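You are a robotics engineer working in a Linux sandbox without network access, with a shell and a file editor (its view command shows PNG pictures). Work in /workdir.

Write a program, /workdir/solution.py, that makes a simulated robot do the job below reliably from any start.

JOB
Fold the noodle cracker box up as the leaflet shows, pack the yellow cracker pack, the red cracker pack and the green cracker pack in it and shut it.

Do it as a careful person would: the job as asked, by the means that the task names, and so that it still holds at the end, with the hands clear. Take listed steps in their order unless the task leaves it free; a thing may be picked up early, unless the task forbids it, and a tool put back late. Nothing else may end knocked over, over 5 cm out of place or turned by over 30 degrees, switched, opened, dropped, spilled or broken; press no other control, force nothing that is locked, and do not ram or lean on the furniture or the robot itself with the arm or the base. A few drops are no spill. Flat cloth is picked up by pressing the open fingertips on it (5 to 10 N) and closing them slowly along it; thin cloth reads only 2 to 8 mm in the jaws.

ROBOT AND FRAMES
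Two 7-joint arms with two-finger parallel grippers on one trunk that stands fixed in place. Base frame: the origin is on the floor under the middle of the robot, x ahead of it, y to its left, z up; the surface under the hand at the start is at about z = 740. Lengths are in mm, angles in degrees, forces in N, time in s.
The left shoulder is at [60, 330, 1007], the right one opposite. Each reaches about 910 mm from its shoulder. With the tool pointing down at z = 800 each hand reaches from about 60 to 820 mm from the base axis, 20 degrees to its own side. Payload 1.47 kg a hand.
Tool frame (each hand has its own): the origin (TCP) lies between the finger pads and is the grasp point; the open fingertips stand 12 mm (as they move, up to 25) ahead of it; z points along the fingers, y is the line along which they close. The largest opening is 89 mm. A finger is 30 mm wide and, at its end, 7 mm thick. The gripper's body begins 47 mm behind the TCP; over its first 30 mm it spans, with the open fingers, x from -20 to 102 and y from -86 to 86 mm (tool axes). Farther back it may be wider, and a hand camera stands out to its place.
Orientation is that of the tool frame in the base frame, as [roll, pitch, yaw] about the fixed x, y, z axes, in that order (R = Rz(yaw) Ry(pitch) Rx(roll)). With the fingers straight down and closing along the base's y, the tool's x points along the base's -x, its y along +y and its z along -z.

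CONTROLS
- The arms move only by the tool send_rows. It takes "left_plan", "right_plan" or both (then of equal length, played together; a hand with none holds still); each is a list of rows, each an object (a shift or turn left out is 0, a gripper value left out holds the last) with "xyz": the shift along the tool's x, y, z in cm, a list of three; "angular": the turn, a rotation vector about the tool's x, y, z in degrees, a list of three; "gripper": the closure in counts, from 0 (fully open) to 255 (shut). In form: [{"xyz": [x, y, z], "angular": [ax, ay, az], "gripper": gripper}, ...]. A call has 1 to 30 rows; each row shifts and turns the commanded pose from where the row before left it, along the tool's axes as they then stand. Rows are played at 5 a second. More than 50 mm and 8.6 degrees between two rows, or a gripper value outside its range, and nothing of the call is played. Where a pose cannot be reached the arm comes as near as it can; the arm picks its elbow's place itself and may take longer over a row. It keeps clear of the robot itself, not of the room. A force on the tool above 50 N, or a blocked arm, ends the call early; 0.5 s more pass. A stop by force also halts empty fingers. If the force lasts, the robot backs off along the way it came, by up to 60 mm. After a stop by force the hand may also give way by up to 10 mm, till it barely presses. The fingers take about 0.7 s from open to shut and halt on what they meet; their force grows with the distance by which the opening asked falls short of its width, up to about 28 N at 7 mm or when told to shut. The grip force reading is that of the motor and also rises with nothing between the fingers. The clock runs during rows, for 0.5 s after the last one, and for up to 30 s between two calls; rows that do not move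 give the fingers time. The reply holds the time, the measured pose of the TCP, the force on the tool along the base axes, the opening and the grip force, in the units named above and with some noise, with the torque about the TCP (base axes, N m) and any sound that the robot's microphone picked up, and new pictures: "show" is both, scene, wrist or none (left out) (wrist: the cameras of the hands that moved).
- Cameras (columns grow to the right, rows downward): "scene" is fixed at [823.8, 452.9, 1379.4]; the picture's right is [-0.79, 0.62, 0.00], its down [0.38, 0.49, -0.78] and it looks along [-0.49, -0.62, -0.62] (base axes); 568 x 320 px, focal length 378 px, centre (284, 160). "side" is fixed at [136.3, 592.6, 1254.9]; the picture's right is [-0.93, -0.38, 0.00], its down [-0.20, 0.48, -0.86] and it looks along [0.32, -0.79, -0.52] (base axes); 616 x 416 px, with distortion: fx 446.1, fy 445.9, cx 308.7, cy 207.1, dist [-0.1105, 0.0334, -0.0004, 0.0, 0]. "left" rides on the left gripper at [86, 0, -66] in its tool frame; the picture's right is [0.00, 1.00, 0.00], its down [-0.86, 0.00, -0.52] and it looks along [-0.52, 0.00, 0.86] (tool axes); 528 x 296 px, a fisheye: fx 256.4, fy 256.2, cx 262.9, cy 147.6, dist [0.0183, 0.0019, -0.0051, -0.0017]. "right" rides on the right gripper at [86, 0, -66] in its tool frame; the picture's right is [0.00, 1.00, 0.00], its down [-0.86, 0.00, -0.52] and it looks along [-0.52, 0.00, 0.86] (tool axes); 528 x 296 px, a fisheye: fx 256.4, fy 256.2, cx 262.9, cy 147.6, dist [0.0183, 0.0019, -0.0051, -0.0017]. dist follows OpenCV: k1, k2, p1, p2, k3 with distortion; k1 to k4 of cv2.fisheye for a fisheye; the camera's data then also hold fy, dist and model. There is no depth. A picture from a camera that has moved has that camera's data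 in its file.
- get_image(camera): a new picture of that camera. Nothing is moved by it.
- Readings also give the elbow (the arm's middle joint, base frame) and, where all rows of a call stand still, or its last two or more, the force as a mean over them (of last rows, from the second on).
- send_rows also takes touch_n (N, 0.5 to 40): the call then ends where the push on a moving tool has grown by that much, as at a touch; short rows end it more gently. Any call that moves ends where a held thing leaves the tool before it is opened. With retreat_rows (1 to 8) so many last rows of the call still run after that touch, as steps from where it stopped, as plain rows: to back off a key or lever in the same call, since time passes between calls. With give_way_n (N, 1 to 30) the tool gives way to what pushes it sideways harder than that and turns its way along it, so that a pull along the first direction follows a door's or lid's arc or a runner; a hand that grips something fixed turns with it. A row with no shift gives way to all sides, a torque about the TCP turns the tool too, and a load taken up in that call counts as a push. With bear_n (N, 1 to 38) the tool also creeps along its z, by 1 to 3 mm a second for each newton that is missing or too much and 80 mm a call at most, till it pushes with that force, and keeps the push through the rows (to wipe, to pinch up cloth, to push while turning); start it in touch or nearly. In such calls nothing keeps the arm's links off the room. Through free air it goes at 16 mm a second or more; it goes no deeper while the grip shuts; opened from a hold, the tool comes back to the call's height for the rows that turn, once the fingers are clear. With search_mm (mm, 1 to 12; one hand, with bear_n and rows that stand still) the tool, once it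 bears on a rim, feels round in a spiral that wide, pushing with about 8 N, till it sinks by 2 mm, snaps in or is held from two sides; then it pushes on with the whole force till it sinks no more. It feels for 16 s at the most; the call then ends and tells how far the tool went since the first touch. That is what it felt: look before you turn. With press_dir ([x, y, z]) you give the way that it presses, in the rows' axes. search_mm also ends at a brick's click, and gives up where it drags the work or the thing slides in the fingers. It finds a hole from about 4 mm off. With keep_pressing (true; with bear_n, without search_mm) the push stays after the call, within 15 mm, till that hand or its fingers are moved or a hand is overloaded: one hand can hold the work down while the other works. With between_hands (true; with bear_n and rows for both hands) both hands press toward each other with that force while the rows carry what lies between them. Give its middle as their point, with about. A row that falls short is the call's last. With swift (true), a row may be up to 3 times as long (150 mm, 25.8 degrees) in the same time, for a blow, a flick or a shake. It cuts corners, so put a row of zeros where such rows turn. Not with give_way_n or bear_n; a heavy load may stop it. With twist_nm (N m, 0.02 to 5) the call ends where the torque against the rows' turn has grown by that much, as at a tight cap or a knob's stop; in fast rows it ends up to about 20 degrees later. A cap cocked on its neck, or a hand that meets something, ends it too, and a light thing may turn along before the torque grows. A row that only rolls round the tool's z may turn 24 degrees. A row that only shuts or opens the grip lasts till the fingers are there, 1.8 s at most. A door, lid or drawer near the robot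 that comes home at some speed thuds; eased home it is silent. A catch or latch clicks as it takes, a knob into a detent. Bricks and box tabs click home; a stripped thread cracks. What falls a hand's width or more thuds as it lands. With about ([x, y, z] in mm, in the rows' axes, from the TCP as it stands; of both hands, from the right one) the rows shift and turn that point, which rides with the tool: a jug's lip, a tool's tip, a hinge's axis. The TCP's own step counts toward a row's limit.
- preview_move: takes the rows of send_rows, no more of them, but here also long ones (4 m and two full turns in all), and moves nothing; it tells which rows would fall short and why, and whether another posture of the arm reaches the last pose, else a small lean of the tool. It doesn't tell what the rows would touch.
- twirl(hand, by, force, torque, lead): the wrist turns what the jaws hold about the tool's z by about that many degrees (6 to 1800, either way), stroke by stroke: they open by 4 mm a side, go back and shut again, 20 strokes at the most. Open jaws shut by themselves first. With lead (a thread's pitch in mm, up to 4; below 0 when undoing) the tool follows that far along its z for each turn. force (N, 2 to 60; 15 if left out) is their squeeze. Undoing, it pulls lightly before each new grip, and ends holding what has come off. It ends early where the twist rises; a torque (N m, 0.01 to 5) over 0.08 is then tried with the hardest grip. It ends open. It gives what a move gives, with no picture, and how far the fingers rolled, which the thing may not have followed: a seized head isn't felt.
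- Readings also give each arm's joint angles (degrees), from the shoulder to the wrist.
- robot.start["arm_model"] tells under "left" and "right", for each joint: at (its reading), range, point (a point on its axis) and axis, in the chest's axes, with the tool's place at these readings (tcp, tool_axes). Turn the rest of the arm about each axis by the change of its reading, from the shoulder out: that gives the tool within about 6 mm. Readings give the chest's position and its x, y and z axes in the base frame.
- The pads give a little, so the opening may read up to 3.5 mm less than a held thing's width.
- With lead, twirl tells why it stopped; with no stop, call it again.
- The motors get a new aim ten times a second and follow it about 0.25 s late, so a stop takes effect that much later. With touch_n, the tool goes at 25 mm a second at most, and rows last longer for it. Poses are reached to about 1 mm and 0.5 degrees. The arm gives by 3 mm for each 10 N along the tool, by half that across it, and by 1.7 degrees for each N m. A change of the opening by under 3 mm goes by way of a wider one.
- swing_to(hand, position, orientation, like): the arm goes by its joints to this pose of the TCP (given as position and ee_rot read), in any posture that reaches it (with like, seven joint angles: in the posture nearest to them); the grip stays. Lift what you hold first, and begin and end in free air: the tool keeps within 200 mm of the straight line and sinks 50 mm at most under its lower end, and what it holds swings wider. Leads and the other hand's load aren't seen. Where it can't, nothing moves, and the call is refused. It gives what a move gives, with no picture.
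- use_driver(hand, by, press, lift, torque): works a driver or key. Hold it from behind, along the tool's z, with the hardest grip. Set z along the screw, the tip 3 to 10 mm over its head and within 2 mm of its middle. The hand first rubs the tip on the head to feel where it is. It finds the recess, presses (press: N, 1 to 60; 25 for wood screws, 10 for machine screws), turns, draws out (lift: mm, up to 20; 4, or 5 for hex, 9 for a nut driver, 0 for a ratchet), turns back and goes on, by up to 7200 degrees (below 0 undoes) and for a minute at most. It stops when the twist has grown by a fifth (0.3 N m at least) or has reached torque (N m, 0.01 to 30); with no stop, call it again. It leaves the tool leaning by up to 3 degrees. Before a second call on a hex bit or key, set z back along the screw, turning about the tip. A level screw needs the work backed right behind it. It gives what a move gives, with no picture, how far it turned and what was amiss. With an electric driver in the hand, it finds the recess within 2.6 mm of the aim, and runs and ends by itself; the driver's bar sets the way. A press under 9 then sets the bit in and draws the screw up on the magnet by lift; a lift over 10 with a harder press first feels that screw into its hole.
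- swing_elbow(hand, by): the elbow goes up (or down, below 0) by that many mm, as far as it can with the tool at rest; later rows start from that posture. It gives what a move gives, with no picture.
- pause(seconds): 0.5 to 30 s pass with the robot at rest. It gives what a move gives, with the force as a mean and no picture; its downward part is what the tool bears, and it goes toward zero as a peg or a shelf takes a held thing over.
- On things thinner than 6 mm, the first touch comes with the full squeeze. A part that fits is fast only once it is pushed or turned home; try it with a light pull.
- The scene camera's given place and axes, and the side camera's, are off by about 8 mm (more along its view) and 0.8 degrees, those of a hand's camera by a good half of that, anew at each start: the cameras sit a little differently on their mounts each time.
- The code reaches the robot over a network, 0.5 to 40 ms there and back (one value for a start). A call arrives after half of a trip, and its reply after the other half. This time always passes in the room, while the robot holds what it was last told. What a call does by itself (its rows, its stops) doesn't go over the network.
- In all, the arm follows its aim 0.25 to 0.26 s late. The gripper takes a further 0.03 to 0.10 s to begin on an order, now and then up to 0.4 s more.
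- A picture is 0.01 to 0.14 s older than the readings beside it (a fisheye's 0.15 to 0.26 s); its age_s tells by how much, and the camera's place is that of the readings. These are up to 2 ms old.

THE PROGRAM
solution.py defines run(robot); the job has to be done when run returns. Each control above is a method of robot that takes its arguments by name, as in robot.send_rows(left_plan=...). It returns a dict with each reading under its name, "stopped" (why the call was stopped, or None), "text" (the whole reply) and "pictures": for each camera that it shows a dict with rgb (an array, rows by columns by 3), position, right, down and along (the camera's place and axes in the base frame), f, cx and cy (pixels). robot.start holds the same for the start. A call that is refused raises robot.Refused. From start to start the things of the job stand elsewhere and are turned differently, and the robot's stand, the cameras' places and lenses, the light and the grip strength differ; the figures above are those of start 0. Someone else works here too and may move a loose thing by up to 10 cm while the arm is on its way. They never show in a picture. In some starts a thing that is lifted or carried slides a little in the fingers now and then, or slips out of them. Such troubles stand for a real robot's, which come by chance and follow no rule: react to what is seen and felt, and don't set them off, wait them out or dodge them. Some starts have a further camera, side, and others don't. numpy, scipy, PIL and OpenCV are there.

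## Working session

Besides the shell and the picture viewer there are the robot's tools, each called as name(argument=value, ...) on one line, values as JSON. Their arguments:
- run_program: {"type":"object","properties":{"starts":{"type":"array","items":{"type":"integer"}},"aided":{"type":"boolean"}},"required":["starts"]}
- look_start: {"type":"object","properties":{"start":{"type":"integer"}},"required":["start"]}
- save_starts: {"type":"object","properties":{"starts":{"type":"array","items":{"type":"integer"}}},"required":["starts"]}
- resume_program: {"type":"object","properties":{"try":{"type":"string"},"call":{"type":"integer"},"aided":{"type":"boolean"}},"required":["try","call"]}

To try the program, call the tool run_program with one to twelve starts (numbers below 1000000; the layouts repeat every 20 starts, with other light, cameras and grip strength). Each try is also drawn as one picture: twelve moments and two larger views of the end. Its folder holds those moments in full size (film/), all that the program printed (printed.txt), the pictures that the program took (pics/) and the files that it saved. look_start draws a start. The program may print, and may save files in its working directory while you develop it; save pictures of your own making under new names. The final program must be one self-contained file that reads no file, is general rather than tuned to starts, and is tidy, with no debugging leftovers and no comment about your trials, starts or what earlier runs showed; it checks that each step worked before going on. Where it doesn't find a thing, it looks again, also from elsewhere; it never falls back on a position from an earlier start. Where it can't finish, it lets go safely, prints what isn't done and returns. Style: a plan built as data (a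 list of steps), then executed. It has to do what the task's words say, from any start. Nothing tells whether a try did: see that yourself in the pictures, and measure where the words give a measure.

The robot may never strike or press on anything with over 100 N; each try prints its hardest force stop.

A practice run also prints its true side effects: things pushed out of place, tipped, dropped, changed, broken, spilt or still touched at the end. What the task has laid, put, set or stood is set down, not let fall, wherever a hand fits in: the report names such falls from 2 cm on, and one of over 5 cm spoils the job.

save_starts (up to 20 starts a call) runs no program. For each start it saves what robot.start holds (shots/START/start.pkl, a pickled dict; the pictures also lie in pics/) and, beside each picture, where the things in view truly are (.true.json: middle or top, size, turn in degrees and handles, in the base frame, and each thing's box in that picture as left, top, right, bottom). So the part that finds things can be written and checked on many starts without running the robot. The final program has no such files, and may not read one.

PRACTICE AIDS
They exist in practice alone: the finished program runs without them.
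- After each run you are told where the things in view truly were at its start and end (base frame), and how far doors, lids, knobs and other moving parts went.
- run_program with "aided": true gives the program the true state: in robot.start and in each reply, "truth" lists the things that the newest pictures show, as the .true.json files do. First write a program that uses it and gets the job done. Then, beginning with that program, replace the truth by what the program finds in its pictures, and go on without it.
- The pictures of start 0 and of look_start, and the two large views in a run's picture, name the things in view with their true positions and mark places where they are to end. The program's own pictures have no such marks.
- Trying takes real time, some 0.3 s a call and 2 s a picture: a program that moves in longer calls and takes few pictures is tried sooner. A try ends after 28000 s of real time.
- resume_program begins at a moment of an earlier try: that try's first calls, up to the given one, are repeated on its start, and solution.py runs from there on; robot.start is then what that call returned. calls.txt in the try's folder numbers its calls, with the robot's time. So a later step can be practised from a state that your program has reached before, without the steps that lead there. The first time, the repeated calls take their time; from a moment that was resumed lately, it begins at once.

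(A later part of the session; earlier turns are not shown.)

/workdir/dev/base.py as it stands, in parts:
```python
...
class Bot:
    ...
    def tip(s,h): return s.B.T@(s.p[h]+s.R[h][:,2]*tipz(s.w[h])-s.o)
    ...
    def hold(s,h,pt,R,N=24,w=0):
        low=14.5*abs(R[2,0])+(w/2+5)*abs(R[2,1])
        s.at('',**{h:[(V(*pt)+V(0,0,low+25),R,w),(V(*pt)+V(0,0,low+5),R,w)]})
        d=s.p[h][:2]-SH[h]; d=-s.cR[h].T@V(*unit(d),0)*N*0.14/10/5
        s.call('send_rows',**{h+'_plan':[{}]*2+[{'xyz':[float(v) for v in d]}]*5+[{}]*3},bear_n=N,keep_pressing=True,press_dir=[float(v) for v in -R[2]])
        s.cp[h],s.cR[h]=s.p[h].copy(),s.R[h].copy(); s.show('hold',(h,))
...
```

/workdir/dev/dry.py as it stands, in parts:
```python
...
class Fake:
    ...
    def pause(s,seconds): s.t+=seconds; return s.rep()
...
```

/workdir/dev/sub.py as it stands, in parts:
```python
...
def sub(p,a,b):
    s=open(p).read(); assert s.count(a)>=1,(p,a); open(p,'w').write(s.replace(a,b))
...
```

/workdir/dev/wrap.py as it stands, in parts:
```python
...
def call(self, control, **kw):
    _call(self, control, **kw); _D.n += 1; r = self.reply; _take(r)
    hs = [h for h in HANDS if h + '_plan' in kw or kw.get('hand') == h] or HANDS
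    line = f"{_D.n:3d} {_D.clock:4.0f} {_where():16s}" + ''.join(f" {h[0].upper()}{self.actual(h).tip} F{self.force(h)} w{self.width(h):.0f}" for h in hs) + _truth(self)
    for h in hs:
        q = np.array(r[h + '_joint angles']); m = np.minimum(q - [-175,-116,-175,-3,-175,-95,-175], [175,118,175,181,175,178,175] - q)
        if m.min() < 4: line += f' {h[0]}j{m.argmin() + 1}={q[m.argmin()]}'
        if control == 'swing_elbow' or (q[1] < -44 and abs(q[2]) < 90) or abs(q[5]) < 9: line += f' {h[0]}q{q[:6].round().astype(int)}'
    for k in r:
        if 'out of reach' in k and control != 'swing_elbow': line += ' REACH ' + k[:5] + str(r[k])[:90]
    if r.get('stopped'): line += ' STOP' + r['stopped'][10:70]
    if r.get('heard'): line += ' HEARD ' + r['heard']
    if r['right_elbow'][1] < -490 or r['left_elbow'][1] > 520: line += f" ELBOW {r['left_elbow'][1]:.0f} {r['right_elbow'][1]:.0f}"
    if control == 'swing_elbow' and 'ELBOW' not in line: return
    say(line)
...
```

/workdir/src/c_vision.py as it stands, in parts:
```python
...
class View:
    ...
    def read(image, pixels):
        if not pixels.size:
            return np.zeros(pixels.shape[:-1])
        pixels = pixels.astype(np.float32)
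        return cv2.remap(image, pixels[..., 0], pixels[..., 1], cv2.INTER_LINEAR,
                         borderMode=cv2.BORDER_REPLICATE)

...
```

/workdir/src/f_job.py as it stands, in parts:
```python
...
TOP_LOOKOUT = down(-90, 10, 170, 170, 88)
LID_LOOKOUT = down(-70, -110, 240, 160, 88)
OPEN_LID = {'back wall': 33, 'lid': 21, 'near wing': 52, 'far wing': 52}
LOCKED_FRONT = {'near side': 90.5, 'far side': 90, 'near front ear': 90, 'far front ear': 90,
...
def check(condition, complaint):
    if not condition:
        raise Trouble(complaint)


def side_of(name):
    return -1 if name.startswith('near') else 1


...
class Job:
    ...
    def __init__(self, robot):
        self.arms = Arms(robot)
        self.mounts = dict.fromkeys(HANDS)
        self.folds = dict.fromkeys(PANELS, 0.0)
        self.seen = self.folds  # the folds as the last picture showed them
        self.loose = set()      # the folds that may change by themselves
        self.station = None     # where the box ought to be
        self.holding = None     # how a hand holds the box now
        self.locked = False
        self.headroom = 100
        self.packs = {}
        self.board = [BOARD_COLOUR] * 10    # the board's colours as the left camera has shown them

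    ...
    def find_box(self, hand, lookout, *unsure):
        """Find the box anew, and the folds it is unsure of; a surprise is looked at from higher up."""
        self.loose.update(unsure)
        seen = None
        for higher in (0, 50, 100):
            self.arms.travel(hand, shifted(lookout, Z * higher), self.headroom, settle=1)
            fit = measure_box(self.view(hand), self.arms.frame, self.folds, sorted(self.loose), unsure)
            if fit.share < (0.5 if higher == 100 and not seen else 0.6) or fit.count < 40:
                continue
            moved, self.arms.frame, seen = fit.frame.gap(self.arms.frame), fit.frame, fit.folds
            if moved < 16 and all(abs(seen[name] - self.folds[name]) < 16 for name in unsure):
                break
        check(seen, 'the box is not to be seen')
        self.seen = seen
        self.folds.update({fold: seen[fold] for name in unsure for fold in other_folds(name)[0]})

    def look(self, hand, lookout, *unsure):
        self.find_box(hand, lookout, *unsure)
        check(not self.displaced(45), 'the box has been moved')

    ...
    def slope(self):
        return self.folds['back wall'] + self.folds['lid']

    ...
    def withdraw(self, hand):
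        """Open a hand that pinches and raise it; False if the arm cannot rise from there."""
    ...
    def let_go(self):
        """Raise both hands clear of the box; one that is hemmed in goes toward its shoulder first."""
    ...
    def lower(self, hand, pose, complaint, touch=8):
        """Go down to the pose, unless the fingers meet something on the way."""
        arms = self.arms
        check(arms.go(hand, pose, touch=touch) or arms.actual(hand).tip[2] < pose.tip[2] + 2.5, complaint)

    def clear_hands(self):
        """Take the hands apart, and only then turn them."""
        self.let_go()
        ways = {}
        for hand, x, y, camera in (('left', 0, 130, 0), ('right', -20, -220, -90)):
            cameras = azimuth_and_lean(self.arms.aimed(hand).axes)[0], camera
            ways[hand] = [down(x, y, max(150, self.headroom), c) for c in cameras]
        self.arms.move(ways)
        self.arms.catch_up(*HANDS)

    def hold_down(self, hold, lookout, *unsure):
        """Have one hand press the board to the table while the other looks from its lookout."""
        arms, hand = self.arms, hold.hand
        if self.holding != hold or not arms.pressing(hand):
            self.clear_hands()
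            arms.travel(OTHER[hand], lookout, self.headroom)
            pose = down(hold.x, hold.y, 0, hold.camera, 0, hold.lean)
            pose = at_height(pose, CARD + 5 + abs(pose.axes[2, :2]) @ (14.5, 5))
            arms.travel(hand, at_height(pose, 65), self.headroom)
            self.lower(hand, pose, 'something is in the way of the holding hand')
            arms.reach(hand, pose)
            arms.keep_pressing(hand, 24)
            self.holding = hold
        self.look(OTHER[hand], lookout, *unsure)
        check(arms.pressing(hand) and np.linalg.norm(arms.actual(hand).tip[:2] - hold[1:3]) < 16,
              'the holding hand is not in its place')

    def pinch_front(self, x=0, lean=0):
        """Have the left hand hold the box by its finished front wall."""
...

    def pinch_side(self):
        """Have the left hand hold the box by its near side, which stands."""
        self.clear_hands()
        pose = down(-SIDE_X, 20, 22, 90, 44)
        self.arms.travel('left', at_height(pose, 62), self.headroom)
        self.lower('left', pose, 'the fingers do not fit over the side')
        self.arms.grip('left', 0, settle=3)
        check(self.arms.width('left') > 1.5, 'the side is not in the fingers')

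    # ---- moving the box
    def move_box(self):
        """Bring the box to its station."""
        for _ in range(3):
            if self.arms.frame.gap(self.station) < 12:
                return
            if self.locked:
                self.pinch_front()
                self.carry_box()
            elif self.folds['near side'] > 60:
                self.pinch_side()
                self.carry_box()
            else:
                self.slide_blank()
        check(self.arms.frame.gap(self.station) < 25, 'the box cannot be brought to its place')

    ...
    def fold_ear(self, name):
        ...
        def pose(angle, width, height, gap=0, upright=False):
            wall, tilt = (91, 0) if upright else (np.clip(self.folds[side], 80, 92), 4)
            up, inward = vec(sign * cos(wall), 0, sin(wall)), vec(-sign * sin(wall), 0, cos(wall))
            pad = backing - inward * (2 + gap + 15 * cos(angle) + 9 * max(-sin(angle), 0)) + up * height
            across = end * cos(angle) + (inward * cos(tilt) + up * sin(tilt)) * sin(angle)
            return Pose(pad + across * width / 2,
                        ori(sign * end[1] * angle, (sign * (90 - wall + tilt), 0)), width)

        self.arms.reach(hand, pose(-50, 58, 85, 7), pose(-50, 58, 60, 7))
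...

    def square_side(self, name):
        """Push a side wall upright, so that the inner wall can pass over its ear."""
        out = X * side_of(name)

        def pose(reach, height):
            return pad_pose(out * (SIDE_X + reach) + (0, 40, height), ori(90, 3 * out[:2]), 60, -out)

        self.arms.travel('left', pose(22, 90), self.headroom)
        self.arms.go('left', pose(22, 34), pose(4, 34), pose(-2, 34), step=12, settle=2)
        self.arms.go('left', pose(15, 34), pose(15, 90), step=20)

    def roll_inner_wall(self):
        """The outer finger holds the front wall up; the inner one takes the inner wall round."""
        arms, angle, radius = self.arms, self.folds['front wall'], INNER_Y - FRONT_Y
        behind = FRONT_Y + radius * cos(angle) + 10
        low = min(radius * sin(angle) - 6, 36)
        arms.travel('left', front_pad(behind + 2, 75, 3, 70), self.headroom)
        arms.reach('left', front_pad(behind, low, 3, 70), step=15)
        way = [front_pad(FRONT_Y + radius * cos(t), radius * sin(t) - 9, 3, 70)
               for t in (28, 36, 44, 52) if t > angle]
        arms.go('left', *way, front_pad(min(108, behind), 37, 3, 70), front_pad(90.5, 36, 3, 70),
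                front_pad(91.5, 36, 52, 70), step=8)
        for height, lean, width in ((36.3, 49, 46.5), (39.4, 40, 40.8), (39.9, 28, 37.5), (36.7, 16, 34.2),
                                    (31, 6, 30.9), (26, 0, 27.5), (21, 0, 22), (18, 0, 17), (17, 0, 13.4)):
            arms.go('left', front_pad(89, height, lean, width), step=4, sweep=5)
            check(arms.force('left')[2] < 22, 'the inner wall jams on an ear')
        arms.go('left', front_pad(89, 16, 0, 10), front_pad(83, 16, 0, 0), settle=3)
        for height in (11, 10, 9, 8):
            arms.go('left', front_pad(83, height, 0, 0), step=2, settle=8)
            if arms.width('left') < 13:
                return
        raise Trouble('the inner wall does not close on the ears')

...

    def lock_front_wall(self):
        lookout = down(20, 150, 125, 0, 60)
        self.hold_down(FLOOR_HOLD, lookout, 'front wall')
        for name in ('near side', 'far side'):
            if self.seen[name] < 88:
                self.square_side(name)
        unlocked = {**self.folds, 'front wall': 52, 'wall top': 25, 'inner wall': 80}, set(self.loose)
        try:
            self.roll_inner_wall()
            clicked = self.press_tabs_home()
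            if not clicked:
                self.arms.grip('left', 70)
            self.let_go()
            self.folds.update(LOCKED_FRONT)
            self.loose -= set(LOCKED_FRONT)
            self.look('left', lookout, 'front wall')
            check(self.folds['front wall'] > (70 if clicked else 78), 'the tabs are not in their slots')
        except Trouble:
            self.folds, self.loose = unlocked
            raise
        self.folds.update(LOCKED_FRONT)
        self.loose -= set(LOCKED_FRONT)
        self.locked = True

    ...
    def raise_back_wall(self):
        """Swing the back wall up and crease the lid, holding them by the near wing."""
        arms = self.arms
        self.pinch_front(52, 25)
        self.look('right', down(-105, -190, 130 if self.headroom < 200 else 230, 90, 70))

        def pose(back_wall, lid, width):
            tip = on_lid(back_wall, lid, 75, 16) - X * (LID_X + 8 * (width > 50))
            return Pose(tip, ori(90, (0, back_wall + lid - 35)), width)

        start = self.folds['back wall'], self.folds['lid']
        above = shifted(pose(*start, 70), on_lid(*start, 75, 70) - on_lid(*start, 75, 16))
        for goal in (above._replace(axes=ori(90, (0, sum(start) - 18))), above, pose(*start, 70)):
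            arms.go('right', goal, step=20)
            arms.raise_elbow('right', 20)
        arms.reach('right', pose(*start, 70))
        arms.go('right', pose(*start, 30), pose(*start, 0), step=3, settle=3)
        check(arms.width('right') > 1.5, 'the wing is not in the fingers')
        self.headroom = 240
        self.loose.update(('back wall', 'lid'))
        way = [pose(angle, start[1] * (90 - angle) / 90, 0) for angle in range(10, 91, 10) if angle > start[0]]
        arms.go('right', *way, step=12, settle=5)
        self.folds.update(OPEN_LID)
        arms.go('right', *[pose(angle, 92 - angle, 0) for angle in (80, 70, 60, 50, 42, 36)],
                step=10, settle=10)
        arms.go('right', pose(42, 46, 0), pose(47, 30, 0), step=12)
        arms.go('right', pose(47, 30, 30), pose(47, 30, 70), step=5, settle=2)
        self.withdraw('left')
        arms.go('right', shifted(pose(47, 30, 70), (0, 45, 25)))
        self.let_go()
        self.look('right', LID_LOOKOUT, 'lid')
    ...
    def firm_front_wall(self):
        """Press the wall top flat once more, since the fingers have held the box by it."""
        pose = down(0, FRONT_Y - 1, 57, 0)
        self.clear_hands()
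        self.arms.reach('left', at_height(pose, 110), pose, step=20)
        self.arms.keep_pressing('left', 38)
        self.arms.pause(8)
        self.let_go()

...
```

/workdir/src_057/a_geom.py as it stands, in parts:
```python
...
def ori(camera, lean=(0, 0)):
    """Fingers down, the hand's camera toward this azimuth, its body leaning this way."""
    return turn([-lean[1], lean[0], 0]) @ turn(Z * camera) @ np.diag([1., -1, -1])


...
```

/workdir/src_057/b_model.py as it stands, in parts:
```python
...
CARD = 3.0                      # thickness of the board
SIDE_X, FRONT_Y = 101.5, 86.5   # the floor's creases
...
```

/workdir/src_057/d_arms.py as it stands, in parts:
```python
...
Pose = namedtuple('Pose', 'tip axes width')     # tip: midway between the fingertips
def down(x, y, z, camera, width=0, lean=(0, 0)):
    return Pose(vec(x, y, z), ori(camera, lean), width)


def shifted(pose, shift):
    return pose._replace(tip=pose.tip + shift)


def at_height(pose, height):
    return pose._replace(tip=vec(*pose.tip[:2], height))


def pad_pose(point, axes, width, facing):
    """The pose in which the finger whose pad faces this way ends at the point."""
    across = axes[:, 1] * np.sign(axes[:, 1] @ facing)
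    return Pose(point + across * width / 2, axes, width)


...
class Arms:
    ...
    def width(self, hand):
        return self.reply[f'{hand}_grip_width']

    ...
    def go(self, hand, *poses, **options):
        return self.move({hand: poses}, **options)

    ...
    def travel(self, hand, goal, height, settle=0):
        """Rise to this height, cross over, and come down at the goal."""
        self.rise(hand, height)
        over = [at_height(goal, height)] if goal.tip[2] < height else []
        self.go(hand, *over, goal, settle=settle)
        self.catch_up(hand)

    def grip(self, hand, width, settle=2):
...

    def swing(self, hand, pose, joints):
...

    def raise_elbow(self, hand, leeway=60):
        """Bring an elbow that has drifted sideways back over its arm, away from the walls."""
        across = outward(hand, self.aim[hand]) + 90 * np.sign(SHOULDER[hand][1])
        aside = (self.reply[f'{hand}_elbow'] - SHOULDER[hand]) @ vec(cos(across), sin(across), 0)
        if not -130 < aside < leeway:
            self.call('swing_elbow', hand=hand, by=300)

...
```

```bash
cd /workdir && python3 - <<'P'
exec(open('/workdir/dev/sub.py').read())
sub(A,'''def pad_pose(point''','''def at_least(pose, height):
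    """The pose, raised till the lowest corner of its fingers is this high."""
    lowest = pose.tip[2] - abs(pose.axes[2, :2]) @ (14.5, pose.width / 2 + 5)
    return shifted(pose, Z * max(height - lowest, 0))


def pad_pose(point''')
sub(A,'''    def raise_elbow(self, hand, leeway=60):''','''    def raise_elbow(self, hand, inside=130, outside=60):''')
sub(A,'''if not -130 < aside < leeway:''','''if not -inside < aside < outside:''')
sub(J,'''            pose = down(hold.x, hold.y, 0, hold.camera, 0, hold.lean)
            pose = at_height(pose, CARD + 5 + abs(pose.axes[2, :2]) @ (14.5, 5))
''','''            pose = at_least(down(hold.x, hold.y, 0, hold.camera, 0, hold.lean), CARD + 5)
''')
sub(J,'''            return Pose(pad + across * width / 2,
                        ori(sign * end[1] * angle, (sign * (90 - wall + tilt), 0)), width)
''','''            axes = ori(sign * end[1] * angle, (sign * (90 - wall + tilt), 0))
            return at_least(Pose(pad + across * width / 2, axes, width), 3)
''')
sub(J,'''        self.seen = self.folds  # the folds as the last picture showed them
''','')
sub(J,'''        self.seen = seen
''','')
sub(J,'''    def pinch_side(self):
        """Have the left hand hold the box by its near side, which stands."""
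        self.clear_hands()
        pose = down(-SIDE_X, 20, 22, 90, 44)
        self.arms.travel('left', at_height(pose, 62), self.headroom)
        self.lower('left', pose, 'the fingers do not fit over the side')
        self.arms.grip('left', 0, settle=3)
        check(self.arms.width('left') > 1.5, 'the side is not in the fingers')
''','''    def pinch_side(self, name):
        """Have the left hand hold a side wall, which sets it upright."""
        pose = down(side_of(name) * SIDE_X, 30, 14, 90, 44)
        self.arms.travel('left', at_height(pose, 62), self.headroom)
        self.lower('left', pose, f'the fingers do not fit over the {name}')
        self.arms.go('left', pose._replace(width=20), pose._replace(width=0), settle=4)
        check(self.arms.width('left') > 1.5, f'the {name} is not in the fingers')
''')
sub(J,'''                self.pinch_side()
''','''                self.clear_hands()
                self.pinch_side('near side')
''')
s=open(J).read(); a=s.index("    def square_side"); b=s.index("    def roll_inner_wall"); open(J,'w').write(s[:a]+s[b:])
sub(J,'''    def lock_front_wall(self):
''','''    def lock_front_wall(self):
        """The sides have to stand upright: leaning out they stop the inner wall, leaning in the wall top."""
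''')
sub(J,'''            if self.seen[name] < 88:
                self.square_side(name)
''','''            self.pinch_side(name)
            self.withdraw('left')
''')
sub(J,'''        self.pinch_front(52, 25)
''','''        self.pinch_front(52, 25)
        arms.raise_elbow('left', inside=15)
''')
sub(J,"arms.raise_elbow('right', 20)","arms.raise_elbow('right', outside=20)")
sub(J,'''        way = [pose(angle, start[1] * (90 - angle) / 90, 0) for angle in range(10, 91, 10) if angle > start[0]]
        arms.go('right', *way, step=12, settle=5)
''','''        for angle in range(10, 91, 10):     # in short calls, within which the elbow stays in its place
            if angle > start[0]:
                arms.go('right', pose(angle, start[1] * (90 - angle) / 90, 0), step=12)
        arms.pause(1)
''')
sub(J,'''        self.let_go()
        self.look('right', LID_LOOKOUT, 'lid')
        check(self.slope() > 42''','''        self.let_go()
        arms.swing('right', LID_LOOKOUT, LID_LOOKOUT_JOINTS)
        self.look('right', LID_LOOKOUT, 'lid')
        check(self.slope() > 42''')
sub(J,'''LID_LOOKOUT = down(-70, -110, 240, 160, 88)
''','''LID_LOOKOUT, LID_LOOKOUT_JOINTS = down(-70, -110, 240, 160, 88), [28, -31, 0, 141, 0, 70, -135]
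''')
sub(J,"pose = down(0, FRONT_Y - 1, 57, 0)","pose = down(0, FRONT_Y, 58, -90, 0, (0, -3))")
sub(W,'''    if r['right_elbow'][1] < -490 or r['left_elbow'][1] > 520: line += f" ELBOW {r['left_elbow'][1]:.0f} {r['right_elbow'][1]:.0f}"''',
'''    if r['right_elbow'][1] < -445 or r['left_elbow'][1] > 520: line += f" ELBOW {r['left_elbow'][1]:.0f} {r['right_elbow'][1]:.0f}"
    if 'leant' in r['text']: line += ' LEANT ' + re.search(r'.*leant.*', r['text']).group(0)
    if 'raise_back' in line and 'right' in hs: line += f" rq{np.round(r['right_joint angles'][:3]).astype(int)}"''')
P
grep -n "seen" src/f_job.py | head; ./mk.sh dev 0 99 4; python3 dev/dry.py 106 | grep -v '(check)' | tail -32 | cut -c1-150
```

```text
79:        seen = None
83:            if fit.share < (0.5 if higher == 100 and not seen else 0.6) or fit.count < 40:
85:            moved, self.arms.frame, seen = fit.frame.gap(self.arms.frame), fit.frame, fit.folds
86:            if moved < 16 and all(abs(seen[name] - self.folds[name]) < 16 for name in unsure):
88:        check(seen, 'the box is not to be seen')
89:        self.folds.update({fold: seen[fold] for name in unsure for fold in other_folds(name)[0]})
118:        raise Trouble(f'the {missing[0]} pack is not to be seen')
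301:        raise Trouble('the blank is not to be seen')
311:        """The flat blank, seen from several sides, tells how each camera sits on its hand."""
1848 lines
   close crease the near wing 136
   42s crease the near wing {'right': (153, 361)}
   close crease the flap 136
106 time 882 calls 602 pics 82
```

```bash
cd /workdir && mkdir -p src_067 && cp src/*.py src_067/
```

```text
(no output)
```

run_program(starts=[46,54,28,40,43,44,25,27,30,57,38,51], aided=true)

```text
start 46: the program ran to its end; ended at 1001 s after 711 calls; force stops 0; side effects: none; picture: runs/067_start46/film.png
truly, at the start (base frame, mm): noodle cracker box middle [472.0, -82.0, 741.0], turned 170.0 degrees; yellow cracker pack middle [319.0, 173.0, 750.0], turned 17.0 degrees; noodle cracker box inside top [471.0, -83.0, 743.0], turned 170.0 degrees; red cracker pack middle [379.0, 285.0, 750.0], turned -4.0 degrees; green cracker pack middle [598.0, 301.0, 750.0], turned -51.0 degrees; bamboo slat middle [405.0, 392.0, 756.0], turned 0.0 degrees; bamboo slat middle [405.0, 446.0, 756.0], turned 0.0 degrees; dowel cap middle [550.0, 430.0, 749.0], turned 90.0 degrees; bamboo slat middle [405.0, 500.0, 756.0], turned 0.0 degrees; dowel cap middle [550.0, 485.0, 749.0], turned 90.0 degrees; dowel cap middle [605.0, 430.0, 749.0], turned 90.0 degrees; noodle cracker box back wall middle [452.0, -191.0, 741.0], turned to -0.0 degrees (shut 90.0, open 0.0); bamboo slat middle [405.0, 554.0, 756.0], turned 0.0 degrees; noodle cracker box right side middle [348.0, -59.0, 741.0], turned to 0.0 degrees (shut 90.0, open 0.0); dowel cap middle [605.0, 485.0, 749.0], turned 90.0 degrees; noodle cracker box right back ear middle [329.0, -168.0, 741.0], turned to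 0.0 degrees (shut 90.0, open 0.0)
truly, at the end (base frame, mm): noodle cracker box middle [376.0, 77.0, 741.0], turned -172.0 degrees; yellow cracker pack middle [322.0, 68.0, 753.0], turned 103.0 degrees; noodle cracker box inside top [376.0, 76.0, 743.0], turned -172.0 degrees; red cracker pack middle [431.0, 84.0, 753.0], turned -82.0 degrees; green cracker pack middle [378.0, 76.0, 753.0], turned -81.0 degrees; noodle cracker box wall top middle [364.0, 160.0, 790.0], turned to 89.6 degrees (shut 90.0, open 0.0); noodle cracker box right lid wing middle [279.0, 62.0, 770.0], turned to 87.9 degrees (shut 90.0, open 0.0); noodle cracker box lid middle [376.0, 73.0, 789.0], turned to 90.2 degrees (shut 90.0, open 0.0); noodle cracker box right side middle [275.0, 63.0, 766.0], turned to 90.6 degrees (shut 90.0, open 0.0); noodle cracker box right front ear middle [293.0, 150.0, 765.0], turned to 89.6 degrees (shut 90.0, open 0.0); noodle cracker box lid flap middle [366.0, 150.0, 769.0], turned to 98.0 degrees (shut 90.0, open 0.0); noodle cracker box front wall middle [364.0, 163.0, 766.0], turned to 89.4 degrees (shut 90.0, open 0.0); noodle cracker box inner wall middle [365.0, 156.0, 766.0], turned to 89.6 degrees (shut 90.0, open 0.0); noodle cracker box right back ear middle [314.0, -16.0, 765.0], turned to 89.8 degrees (shut 90.0, open 0.0); noodle cracker box left front ear middle [436.0, 170.0, 765.0], turned to 89.6 degrees (shut 90.0, open 0.0); noodle cracker box back wall middle [388.0, -8.0, 766.0], turned to 90.3 degrees (shut 90.0, open 0.0)
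truly, parts that move: noodle cracker box back wall turns from 90 (shut) to 0 (open) degrees: -0 at the start, -1.3 to 90.5 on the way, 90.3 at the end; noodle cracker box right side turns from 90 (shut) to 0 (open) degrees: 0 at the start, -0.1 to 156.5 on the way, 90.6 at the end; noodle cracker box right back ear turns from 90 (shut) to 0 (open) degrees: 0 at the start, -64.5 to 164.6 on the way, 89.8 at the end; noodle cracker box front wall turns from 90 (shut) to 0 (open) degrees: -0 at the start, -0.1 to 90.7 on the way, 89.4 at the end; noodle cracker box left side turns from 90 (shut) to 0 (open) degrees: 0 at the start, 0 to 158.5 on the way, 90.4 at the end; noodle cracker box left back ear turns from 90 (shut) to 0 (open) degrees: 0 at the start, -70.8 to 164.1 on the way, 89.8 at the end; noodle cracker box wall top turns from 90 (shut) to 0 (open) degrees: -0 at the start, -0.1 to 91.1 on the way, 89.6 at the end; noodle cracker box right front ear turns from 90 (shut) to 0 (open) degrees: -0 at the start, -64.5 to 165.4 on the way, 89.6 at the end

start 54: the program ran to its end; ended at 1074 s after 795 calls; force stops 0; side effects: none; picture: runs/067_start54/film.png
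truly, at the start (base frame, mm): noodle cracker box middle [487.0, -130.0, 741.0], turned 171.0 degrees; yellow cracker pack middle [330.0, 119.0, 750.0], turned -5.0 degrees; noodle cracker box inside top [486.0, -132.0, 743.0], turned 171.0 degrees; red cracker pack middle [374.0, 245.0, 750.0], turned 128.0 degrees; green cracker pack middle [598.0, 181.0, 750.0], turned -95.0 degrees; bamboo slat middle [405.0, 342.0, 756.0], turned 0.0 degrees; bamboo slat middle [405.0, 396.0, 756.0], turned 0.0 degrees; dowel cap middle [550.0, 380.0, 749.0], turned 90.0 degrees; bamboo slat middle [405.0, 450.0, 756.0], turned 0.0 degrees; noodle cracker box right side middle [362.0, -112.0, 741.0], turned to 0.0 degrees (shut 90.0, open 0.0); dowel cap middle [550.0, 435.0, 749.0], turned 90.0 degrees; noodle cracker box back wall middle [470.0, -240.0, 741.0], turned to -0.0 degrees (shut 90.0, open 0.0); dowel cap middle [605.0, 380.0, 749.0], turned 90.0 degrees; noodle cracker box right back ear middle [346.0, -221.0, 741.0], turned to 0.0 degrees (shut 90.0, open 0.0); bamboo slat middle [405.0, 504.0, 756.0], turned 0.0 degrees; dowel cap middle [605.0, 435.0, 749.0], turned 90.0 degrees
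truly, at the end (base frame, mm): noodle cracker box middle [372.0, 84.0, 741.0], turned -175.0 degrees; yellow cracker pack middle [314.0, 75.0, 753.0], turned 96.0 degrees; noodle cracker box inside top [372.0, 82.0, 743.0], turned -175.0 degrees; red cracker pack middle [427.0, 87.0, 753.0], turned 94.0 degrees; green cracker pack middle [371.0, 83.0, 753.0], turned -85.0 degrees; noodle cracker box wall top middle [364.0, 167.0, 790.0], turned to 90.1 degrees (shut 90.0, open 0.0); noodle cracker box right lid wing middle [274.0, 73.0, 770.0], turned to 87.8 degrees (shut 90.0, open 0.0); noodle cracker box lid middle [372.0, 79.0, 789.0], turned to 90.2 degrees (shut 90.0, open 0.0); noodle cracker box right side middle [271.0, 74.0, 766.0], turned to 90.0 degrees (shut 90.0, open 0.0); noodle cracker box right front ear middle [292.0, 160.0, 766.0], turned to 89.6 degrees (shut 90.0, open 0.0); noodle cracker box lid flap middle [365.0, 157.0, 769.0], turned to 98.4 degrees (shut 90.0, open 0.0); noodle cracker box front wall middle [363.0, 170.0, 766.0], turned to 89.4 degrees (shut 90.0, open 0.0); noodle cracker box right back ear middle [305.0, -6.0, 765.0], turned to 89.8 degrees (shut 90.0, open 0.0); noodle cracker box inner wall middle [364.0, 163.0, 766.0], turned to 89.1 degrees (shut 90.0, open 0.0); noodle cracker box left front ear middle [436.0, 173.0, 766.0], turned to 89.6 degrees (shut 90.0, open 0.0); noodle cracker box back wall middle [380.0, -3.0, 766.0], turned to 90.3 degrees (shut 90.0, open 0.0)
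truly, parts that move: noodle cracker box right side turns from 90 (shut) to 0 (open) degrees: 0 at the start, -0.1 to 157.9 on the way, 90 at the end; noodle cracker box back wall turns from 90 (shut) to 0 (open) degrees: -0 at the start, -1.1 to 90.5 on the way, 90.3 at the end; noodle cracker box right back ear turns from 90 (shut) to 0 (open) degrees: 0 at the start, -69.1 to 164.9 on the way, 89.8 at the end; noodle cracker box front wall turns from 90 (shut) to 0 (open) degrees: -0 at the start, -0.1 to 90.7 on the way, 89.4 at the end; noodle cracker box right front ear turns from 90 (shut) to 0 (open) degrees: -0 at the start, -69.2 to 164.7 on the way, 89.6 at the end; noodle cracker box left side turns from 90 (shut) to 0 (open) degrees: 0 at the start, 0 to 154.1 on the way, 89.9 at the end; noodle cracker box wall top turns from 90 (shut) to 0 (open) degrees: -0 at the start, -0.4 to 91.6 on the way, 90.1 at the end; noodle cracker box lid turns from 90 (shut) to 0 (open) degrees: 0 at the start, -0.4 to 90.2 on the way, 90.2 at the end

start 28: the program ran to its end; ended at 1109 s after 825 calls; force stops 0; side effects: none; picture: runs/067_start28/film.png
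truly, at the start (base frame, mm): noodle cracker box middle [500.0, -138.0, 741.0], turned -176.0 degrees; yellow cracker pack middle [308.0, 95.0, 750.0], turned -164.0 degrees; noodle cracker box inside top [500.0, -140.0, 743.0], turned -176.0 degrees; red cracker pack middle [255.0, 237.0, 750.0], turned -78.0 degrees; green cracker pack middle [452.0, 246.0, 750.0], turned -174.0 degrees; noodle cracker box right side middle [374.0, -148.0, 741.0], turned to 0.0 degrees (shut 90.0, open 0.0); noodle cracker box front wall middle [491.0, -28.0, 741.0], turned to -0.0 degrees (shut 90.0, open 0.0); noodle cracker box right front ear middle [366.0, -36.0, 741.0], turned to -0.0 degrees (shut 90.0, open 0.0); noodle cracker box wall top middle [489.0, -1.0, 741.0], turned to -0.0 degrees (shut 90.0, open 0.0); noodle cracker box back wall middle [508.0, -249.0, 741.0], turned to -0.0 degrees (shut 90.0, open 0.0); noodle cracker box right back ear middle [383.0, -258.0, 741.0], turned to 0.0 degrees (shut 90.0, open 0.0); bamboo slat middle [355.0, 342.0, 756.0], turned 0.0 degrees; dowel cap middle [500.0, 380.0, 749.0], turned 90.0 degrees; noodle cracker box inner wall middle [487.0, 26.0, 741.0], turned to -0.0 degrees (shut 90.0, open 0.0); dowel cap middle [555.0, 380.0, 749.0], turned 90.0 degrees; bamboo slat middle [355.0, 396.0, 756.0], turned 0.0 degrees
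truly, at the end (base frame, mm): noodle cracker box middle [370.0, 80.0, 741.0], turned -172.0 degrees; yellow cracker pack middle [313.0, 70.0, 753.0], turned -80.0 degrees; noodle cracker box inside top [370.0, 78.0, 743.0], turned -172.0 degrees; red cracker pack middle [426.0, 86.0, 753.0], turned -84.0 degrees; green cracker pack middle [371.0, 77.0, 753.0], turned 98.0 degrees; noodle cracker box wall top middle [359.0, 162.0, 790.0], turned to 89.0 degrees (shut 90.0, open 0.0); noodle cracker box lid middle [371.0, 75.0, 789.0], turned to 90.1 degrees (shut 90.0, open 0.0); noodle cracker box right lid wing middle [274.0, 64.0, 770.0], turned to 87.9 degrees (shut 90.0, open 0.0); noodle cracker box right side middle [270.0, 65.0, 766.0], turned to 90.5 degrees (shut 90.0, open 0.0); noodle cracker box right front ear middle [287.0, 152.0, 765.0], turned to 89.6 degrees (shut 90.0, open 0.0); noodle cracker box lid flap middle [360.0, 152.0, 769.0], turned to 100.4 degrees (shut 90.0, open 0.0); noodle cracker box front wall middle [358.0, 165.0, 766.0], turned to 89.4 degrees (shut 90.0, open 0.0); noodle cracker box inner wall middle [359.0, 158.0, 766.0], turned to 90.1 degrees (shut 90.0, open 0.0); noodle cracker box right back ear middle [308.0, -13.0, 765.0], turned to 89.8 degrees (shut 90.0, open 0.0); noodle cracker box left front ear middle [430.0, 172.0, 766.0], turned to 89.6 degrees (shut 90.0, open 0.0); noodle cracker box back wall middle [382.0, -6.0, 766.0], turned to 90.3 degrees (shut 90.0, open 0.0)
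truly, parts that move: noodle cracker box right side turns from 90 (shut) to 0 (open) degrees: 0 at the start, 0 to 157.6 on the way, 90.5 at the end; noodle cracker box front wall turns from 90 (shut) to 0 (open) degrees: -0 at the start, -0.1 to 90.7 on the way, 89.4 at the end; noodle cracker box right front ear turns from 90 (shut) to 0 (open) degrees: -0 at the start, -67.9 to 165.4 on the way, 89.6 at the end; noodle cracker box wall top turns from 90 (shut) to 0 (open) degrees: -0 at the start, -0 to 90.6 on the way, 89 at the end; noodle cracker box back wall turns from 90 (shut) to 0 (open) degrees: -0 at the start, -1.1 to 90.5 on the way, 90.3 at the end; noodle cracker box right back ear turns from 90 (shut) to 0 (open) degrees: 0 at the start, -67.9 to 164.4 on the way, 89.8 at the end; noodle cracker box inner wall turns from 90 (shut) to 0 (open) degrees: -0 at the start, -0 to 140.6 on the way, 90.1 at the end; noodle cracker box left side turns from 90 (shut) to 0 (open) degrees: 0 at the start, 0 to 158.9 on the way, 89.4 at the end

start 40: the program ran to its end; ended at 1055 s after 731 calls; force stops 0; side effects: none; picture: runs/067_start40/film.png
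truly, at the start (base frame, mm): noodle cracker box middle [450.0, -268.0, 741.0], turned 148.0 degrees; yellow cracker pack middle [365.0, 56.0, 750.0], turned -15.0 degrees; noodle cracker box inside top [449.0, -269.0, 743.0], turned 148.0 degrees; red cracker pack middle [417.0, 181.0, 750.0], turned 22.0 degrees; green cracker pack middle [625.0, 97.0, 750.0], turned -157.0 degrees; bamboo slat middle [405.0, 292.0, 756.0], turned 0.0 degrees; noodle cracker box right side middle [343.0, -201.0, 741.0], turned to 0.0 degrees (shut 90.0, open 0.0); bamboo slat middle [405.0, 346.0, 756.0], turned 0.0 degrees; noodle cracker box front wall middle [508.0, -174.0, 741.0], turned to -0.0 degrees (shut 90.0, open 0.0); noodle cracker box right front ear middle [403.0, -106.0, 741.0], turned to -0.0 degrees (shut 90.0, open 0.0); dowel cap middle [550.0, 330.0, 749.0], turned 90.0 degrees; noodle cracker box back wall middle [391.0, -362.0, 741.0], turned to -0.0 degrees (shut 90.0, open 0.0); noodle cracker box right back ear middle [285.0, -295.0, 741.0], turned to 0.0 degrees (shut 90.0, open 0.0); noodle cracker box wall top middle [523.0, -150.0, 741.0], turned to -0.0 degrees (shut 90.0, open 0.0); noodle cracker box inner wall middle [537.0, -128.0, 741.0], turned to -0.0 degrees (shut 90.0, open 0.0); bamboo slat middle [405.0, 400.0, 756.0], turned 0.0 degrees
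truly, at the end (base frame, mm): noodle cracker box middle [371.0, 81.0, 741.0], turned -174.0 degrees; yellow cracker pack middle [313.0, 74.0, 753.0], turned -84.0 degrees; noodle cracker box inside top [372.0, 79.0, 743.0], turned -174.0 degrees; red cracker pack middle [428.0, 83.0, 753.0], turned 94.0 degrees; green cracker pack middle [373.0, 80.0, 753.0], turned -84.0 degrees; noodle cracker box wall top middle [363.0, 164.0, 790.0], turned to 89.8 degrees (shut 90.0, open 0.0); noodle cracker box right lid wing middle [274.0, 69.0, 770.0], turned to 87.9 degrees (shut 90.0, open 0.0); noodle cracker box lid middle [372.0, 76.0, 789.0], turned to 90.1 degrees (shut 90.0, open 0.0); noodle cracker box right side middle [271.0, 71.0, 766.0], turned to 90.4 degrees (shut 90.0, open 0.0); noodle cracker box right front ear middle [291.0, 157.0, 765.0], turned to 89.6 degrees (shut 90.0, open 0.0); noodle cracker box lid flap middle [364.0, 153.0, 769.0], turned to 100.0 degrees (shut 90.0, open 0.0); noodle cracker box front wall middle [363.0, 167.0, 766.0], turned to 89.4 degrees (shut 90.0, open 0.0); noodle cracker box inner wall middle [364.0, 160.0, 766.0], turned to 89.3 degrees (shut 90.0, open 0.0); noodle cracker box right back ear middle [306.0, -10.0, 765.0], turned to 89.8 degrees (shut 90.0, open 0.0); noodle cracker box left front ear middle [435.0, 171.0, 765.0], turned to 89.6 degrees (shut 90.0, open 0.0); noodle cracker box back wall middle [380.0, -5.0, 766.0], turned to 90.3 degrees (shut 90.0, open 0.0)
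truly, parts that move: noodle cracker box right side turns from 90 (shut) to 0 (open) degrees: 0 at the start, 0 to 158.1 on the way, 90.4 at the end; noodle cracker box front wall turns from 90 (shut) to 0 (open) degrees: -0 at the start, -0.1 to 90.7 on the way, 89.4 at the end; noodle cracker box right front ear turns from 90 (shut) to 0 (open) degrees: -0 at the start, -69.7 to 165.2 on the way, 89.6 at the end; noodle cracker box back wall turns from 90 (shut) to 0 (open) degrees: -0 at the start, -1 to 90.5 on the way, 90.3 at the end; noodle cracker box right back ear turns from 90 (shut) to 0 (open) degrees: 0 at the start, -69.7 to 164.7 on the way, 89.8 at the end; noodle cracker box wall top turns from 90 (shut) to 0 (open) degrees: -0 at the start, -0.5 to 91.4 on the way, 89.8 at the end; noodle cracker box inner wall turns from 90 (shut) to 0 (open) degrees: -0 at the start, -0 to 140.2 on the way, 89.3 at the end; noodle cracker box left side turns from 90 (shut) to 0 (open) degrees: 0 at the start, 0 to 157.9 on the way, 91 at the end

start 43: the program ran to its end; ended at 1066 s after 760 calls; force stops 0; side effects: none; picture: runs/067_start43/film.png
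truly, at the start (base frame, mm): noodle cracker box middle [397.0, -180.0, 741.0], turned -180.0 degrees; yellow cracker pack middle [263.0, 73.0, 750.0], turned -82.0 degrees; noodle cracker box inside top [397.0, -182.0, 743.0], turned -180.0 degrees; red cracker pack middle [305.0, 209.0, 750.0], turned 159.0 degrees; green cracker pack middle [536.0, 189.0, 750.0], turned -54.0 degrees; bamboo slat middle [355.0, 292.0, 756.0], turned 0.0 degrees; bamboo slat middle [355.0, 346.0, 756.0], turned 0.0 degrees; noodle cracker box back wall middle [398.0, -291.0, 741.0], turned to -0.0 degrees (shut 90.0, open 0.0); dowel cap middle [500.0, 330.0, 749.0], turned 90.0 degrees; noodle cracker box left side middle [523.0, -179.0, 741.0], turned to 0.0 degrees (shut 90.0, open 0.0); noodle cracker box front wall middle [397.0, -70.0, 741.0], turned to -0.0 degrees (shut 90.0, open 0.0); noodle cracker box left back ear middle [524.0, -289.0, 741.0], turned to 0.0 degrees (shut 90.0, open 0.0); noodle cracker box right side middle [272.0, -181.0, 741.0], turned to 0.0 degrees (shut 90.0, open 0.0); dowel cap middle [555.0, 330.0, 749.0], turned 90.0 degrees; noodle cracker box wall top middle [396.0, -42.0, 741.0], turned to -0.0 degrees (shut 90.0, open 0.0); bamboo slat middle [355.0, 400.0, 756.0], turned 0.0 degrees
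truly, at the end (base frame, mm): noodle cracker box middle [371.0, 79.0, 741.0], turned -176.0 degrees; yellow cracker pack middle [312.0, 72.0, 753.0], turned -84.0 degrees; noodle cracker box inside top [372.0, 78.0, 743.0], turned -176.0 degrees; red cracker pack middle [427.0, 82.0, 753.0], turned 94.0 degrees; green cracker pack middle [372.0, 77.0, 753.0], turned -86.0 degrees; noodle cracker box wall top middle [365.0, 163.0, 790.0], turned to 89.8 degrees (shut 90.0, open 0.0); noodle cracker box right lid wing middle [274.0, 70.0, 770.0], turned to 87.8 degrees (shut 90.0, open 0.0); noodle cracker box lid middle [372.0, 75.0, 789.0], turned to 90.3 degrees (shut 90.0, open 0.0); noodle cracker box right side middle [270.0, 72.0, 766.0], turned to 90.2 degrees (shut 90.0, open 0.0); noodle cracker box right front ear middle [293.0, 157.0, 765.0], turned to 89.6 degrees (shut 90.0, open 0.0); noodle cracker box lid flap middle [366.0, 153.0, 769.0], turned to 98.5 degrees (shut 90.0, open 0.0); noodle cracker box front wall middle [365.0, 166.0, 766.0], turned to 89.4 degrees (shut 90.0, open 0.0); noodle cracker box inner wall middle [366.0, 159.0, 766.0], turned to 89.3 degrees (shut 90.0, open 0.0); noodle cracker box right back ear middle [303.0, -9.0, 765.0], turned to 89.7 degrees (shut 90.0, open 0.0); noodle cracker box left front ear middle [437.0, 168.0, 765.0], turned to 89.6 degrees (shut 90.0, open 0.0); bamboo slat middle [355.0, 292.0, 756.0], turned 0.0 degrees
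truly, parts that move: noodle cracker box back wall turns from 90 (shut) to 0 (open) degrees: -0 at the start, -0.8 to 90.5 on the way, 90.2 at the end; noodle cracker box left side turns from 90 (shut) to 0 (open) degrees: 0 at the start, 0 to 157.8 on the way, 90.7 at the end; noodle cracker box front wall turns from 90 (shut) to 0 (open) degrees: -0 at the start, -0.1 to 90.7 on the way, 89.4 at the end; noodle cracker box left back ear turns from 90 (shut) to 0 (open) degrees: 0 at the start, -68.6 to 165.6 on the way, 89.7 at the end; noodle cracker box right side turns from 90 (shut) to 0 (open) degrees: 0 at the start, 0 to 157.8 on the way, 90.2 at the end; noodle cracker box wall top turns from 90 (shut) to 0 (open) degrees: -0 at the start, -0.3 to 91.3 on the way, 89.8 at the end; noodle cracker box left front ear turns from 90 (shut) to 0 (open) degrees: -0 at the start, -68.6 to 165.7 on the way, 89.6 at the end; noodle cracker box right back ear turns from 90 (shut) to 0 (open) degrees: 0 at the start, -68.7 to 163.7 on the way, 89.7 at the end

start 44: the program ran to its end; ended at 1035 s after 738 calls; force stops 0; side effects: none; picture: runs/067_start44/film.png
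truly, at the start (base frame, mm): noodle cracker box middle [373.0, -91.0, 741.0], turned 171.0 degrees; yellow cracker pack middle [309.0, 179.0, 750.0], turned 14.0 degrees; noodle cracker box inside top [373.0, -93.0, 743.0], turned 171.0 degrees; red cracker pack middle [342.0, 297.0, 750.0], turned -143.0 degrees; green cracker pack middle [585.0, 274.0, 750.0], turned -114.0 degrees; noodle cracker box left side middle [498.0, -110.0, 741.0], turned to 0.0 degrees (shut 90.0, open 0.0); noodle cracker box left front ear middle [514.0, 1.0, 741.0], turned to -0.0 degrees (shut 90.0, open 0.0); noodle cracker box left back ear middle [481.0, -219.0, 741.0], turned to 0.0 degrees (shut 90.0, open 0.0); box leaflet middle [692.0, -101.0, 873.0], turned -81.0 degrees; noodle cracker box front wall middle [390.0, 19.0, 741.0], turned to -0.0 degrees (shut 90.0, open 0.0); noodle cracker box back wall middle [356.0, -200.0, 741.0], turned to -0.0 degrees (shut 90.0, open 0.0); noodle cracker box wall top middle [394.0, 46.0, 741.0], turned to -0.0 degrees (shut 90.0, open 0.0); noodle cracker box inner wall middle [398.0, 72.0, 741.0], turned to -0.0 degrees (shut 90.0, open 0.0); noodle cracker box right side middle [249.0, -72.0, 741.0], turned to 0.0 degrees (shut 90.0, open 0.0); bamboo slat middle [355.0, 392.0, 756.0], turned 0.0 degrees; noodle cracker box left lid wing middle [454.0, -325.0, 741.0], turned to 0.0 degrees (shut 90.0, open 0.0)
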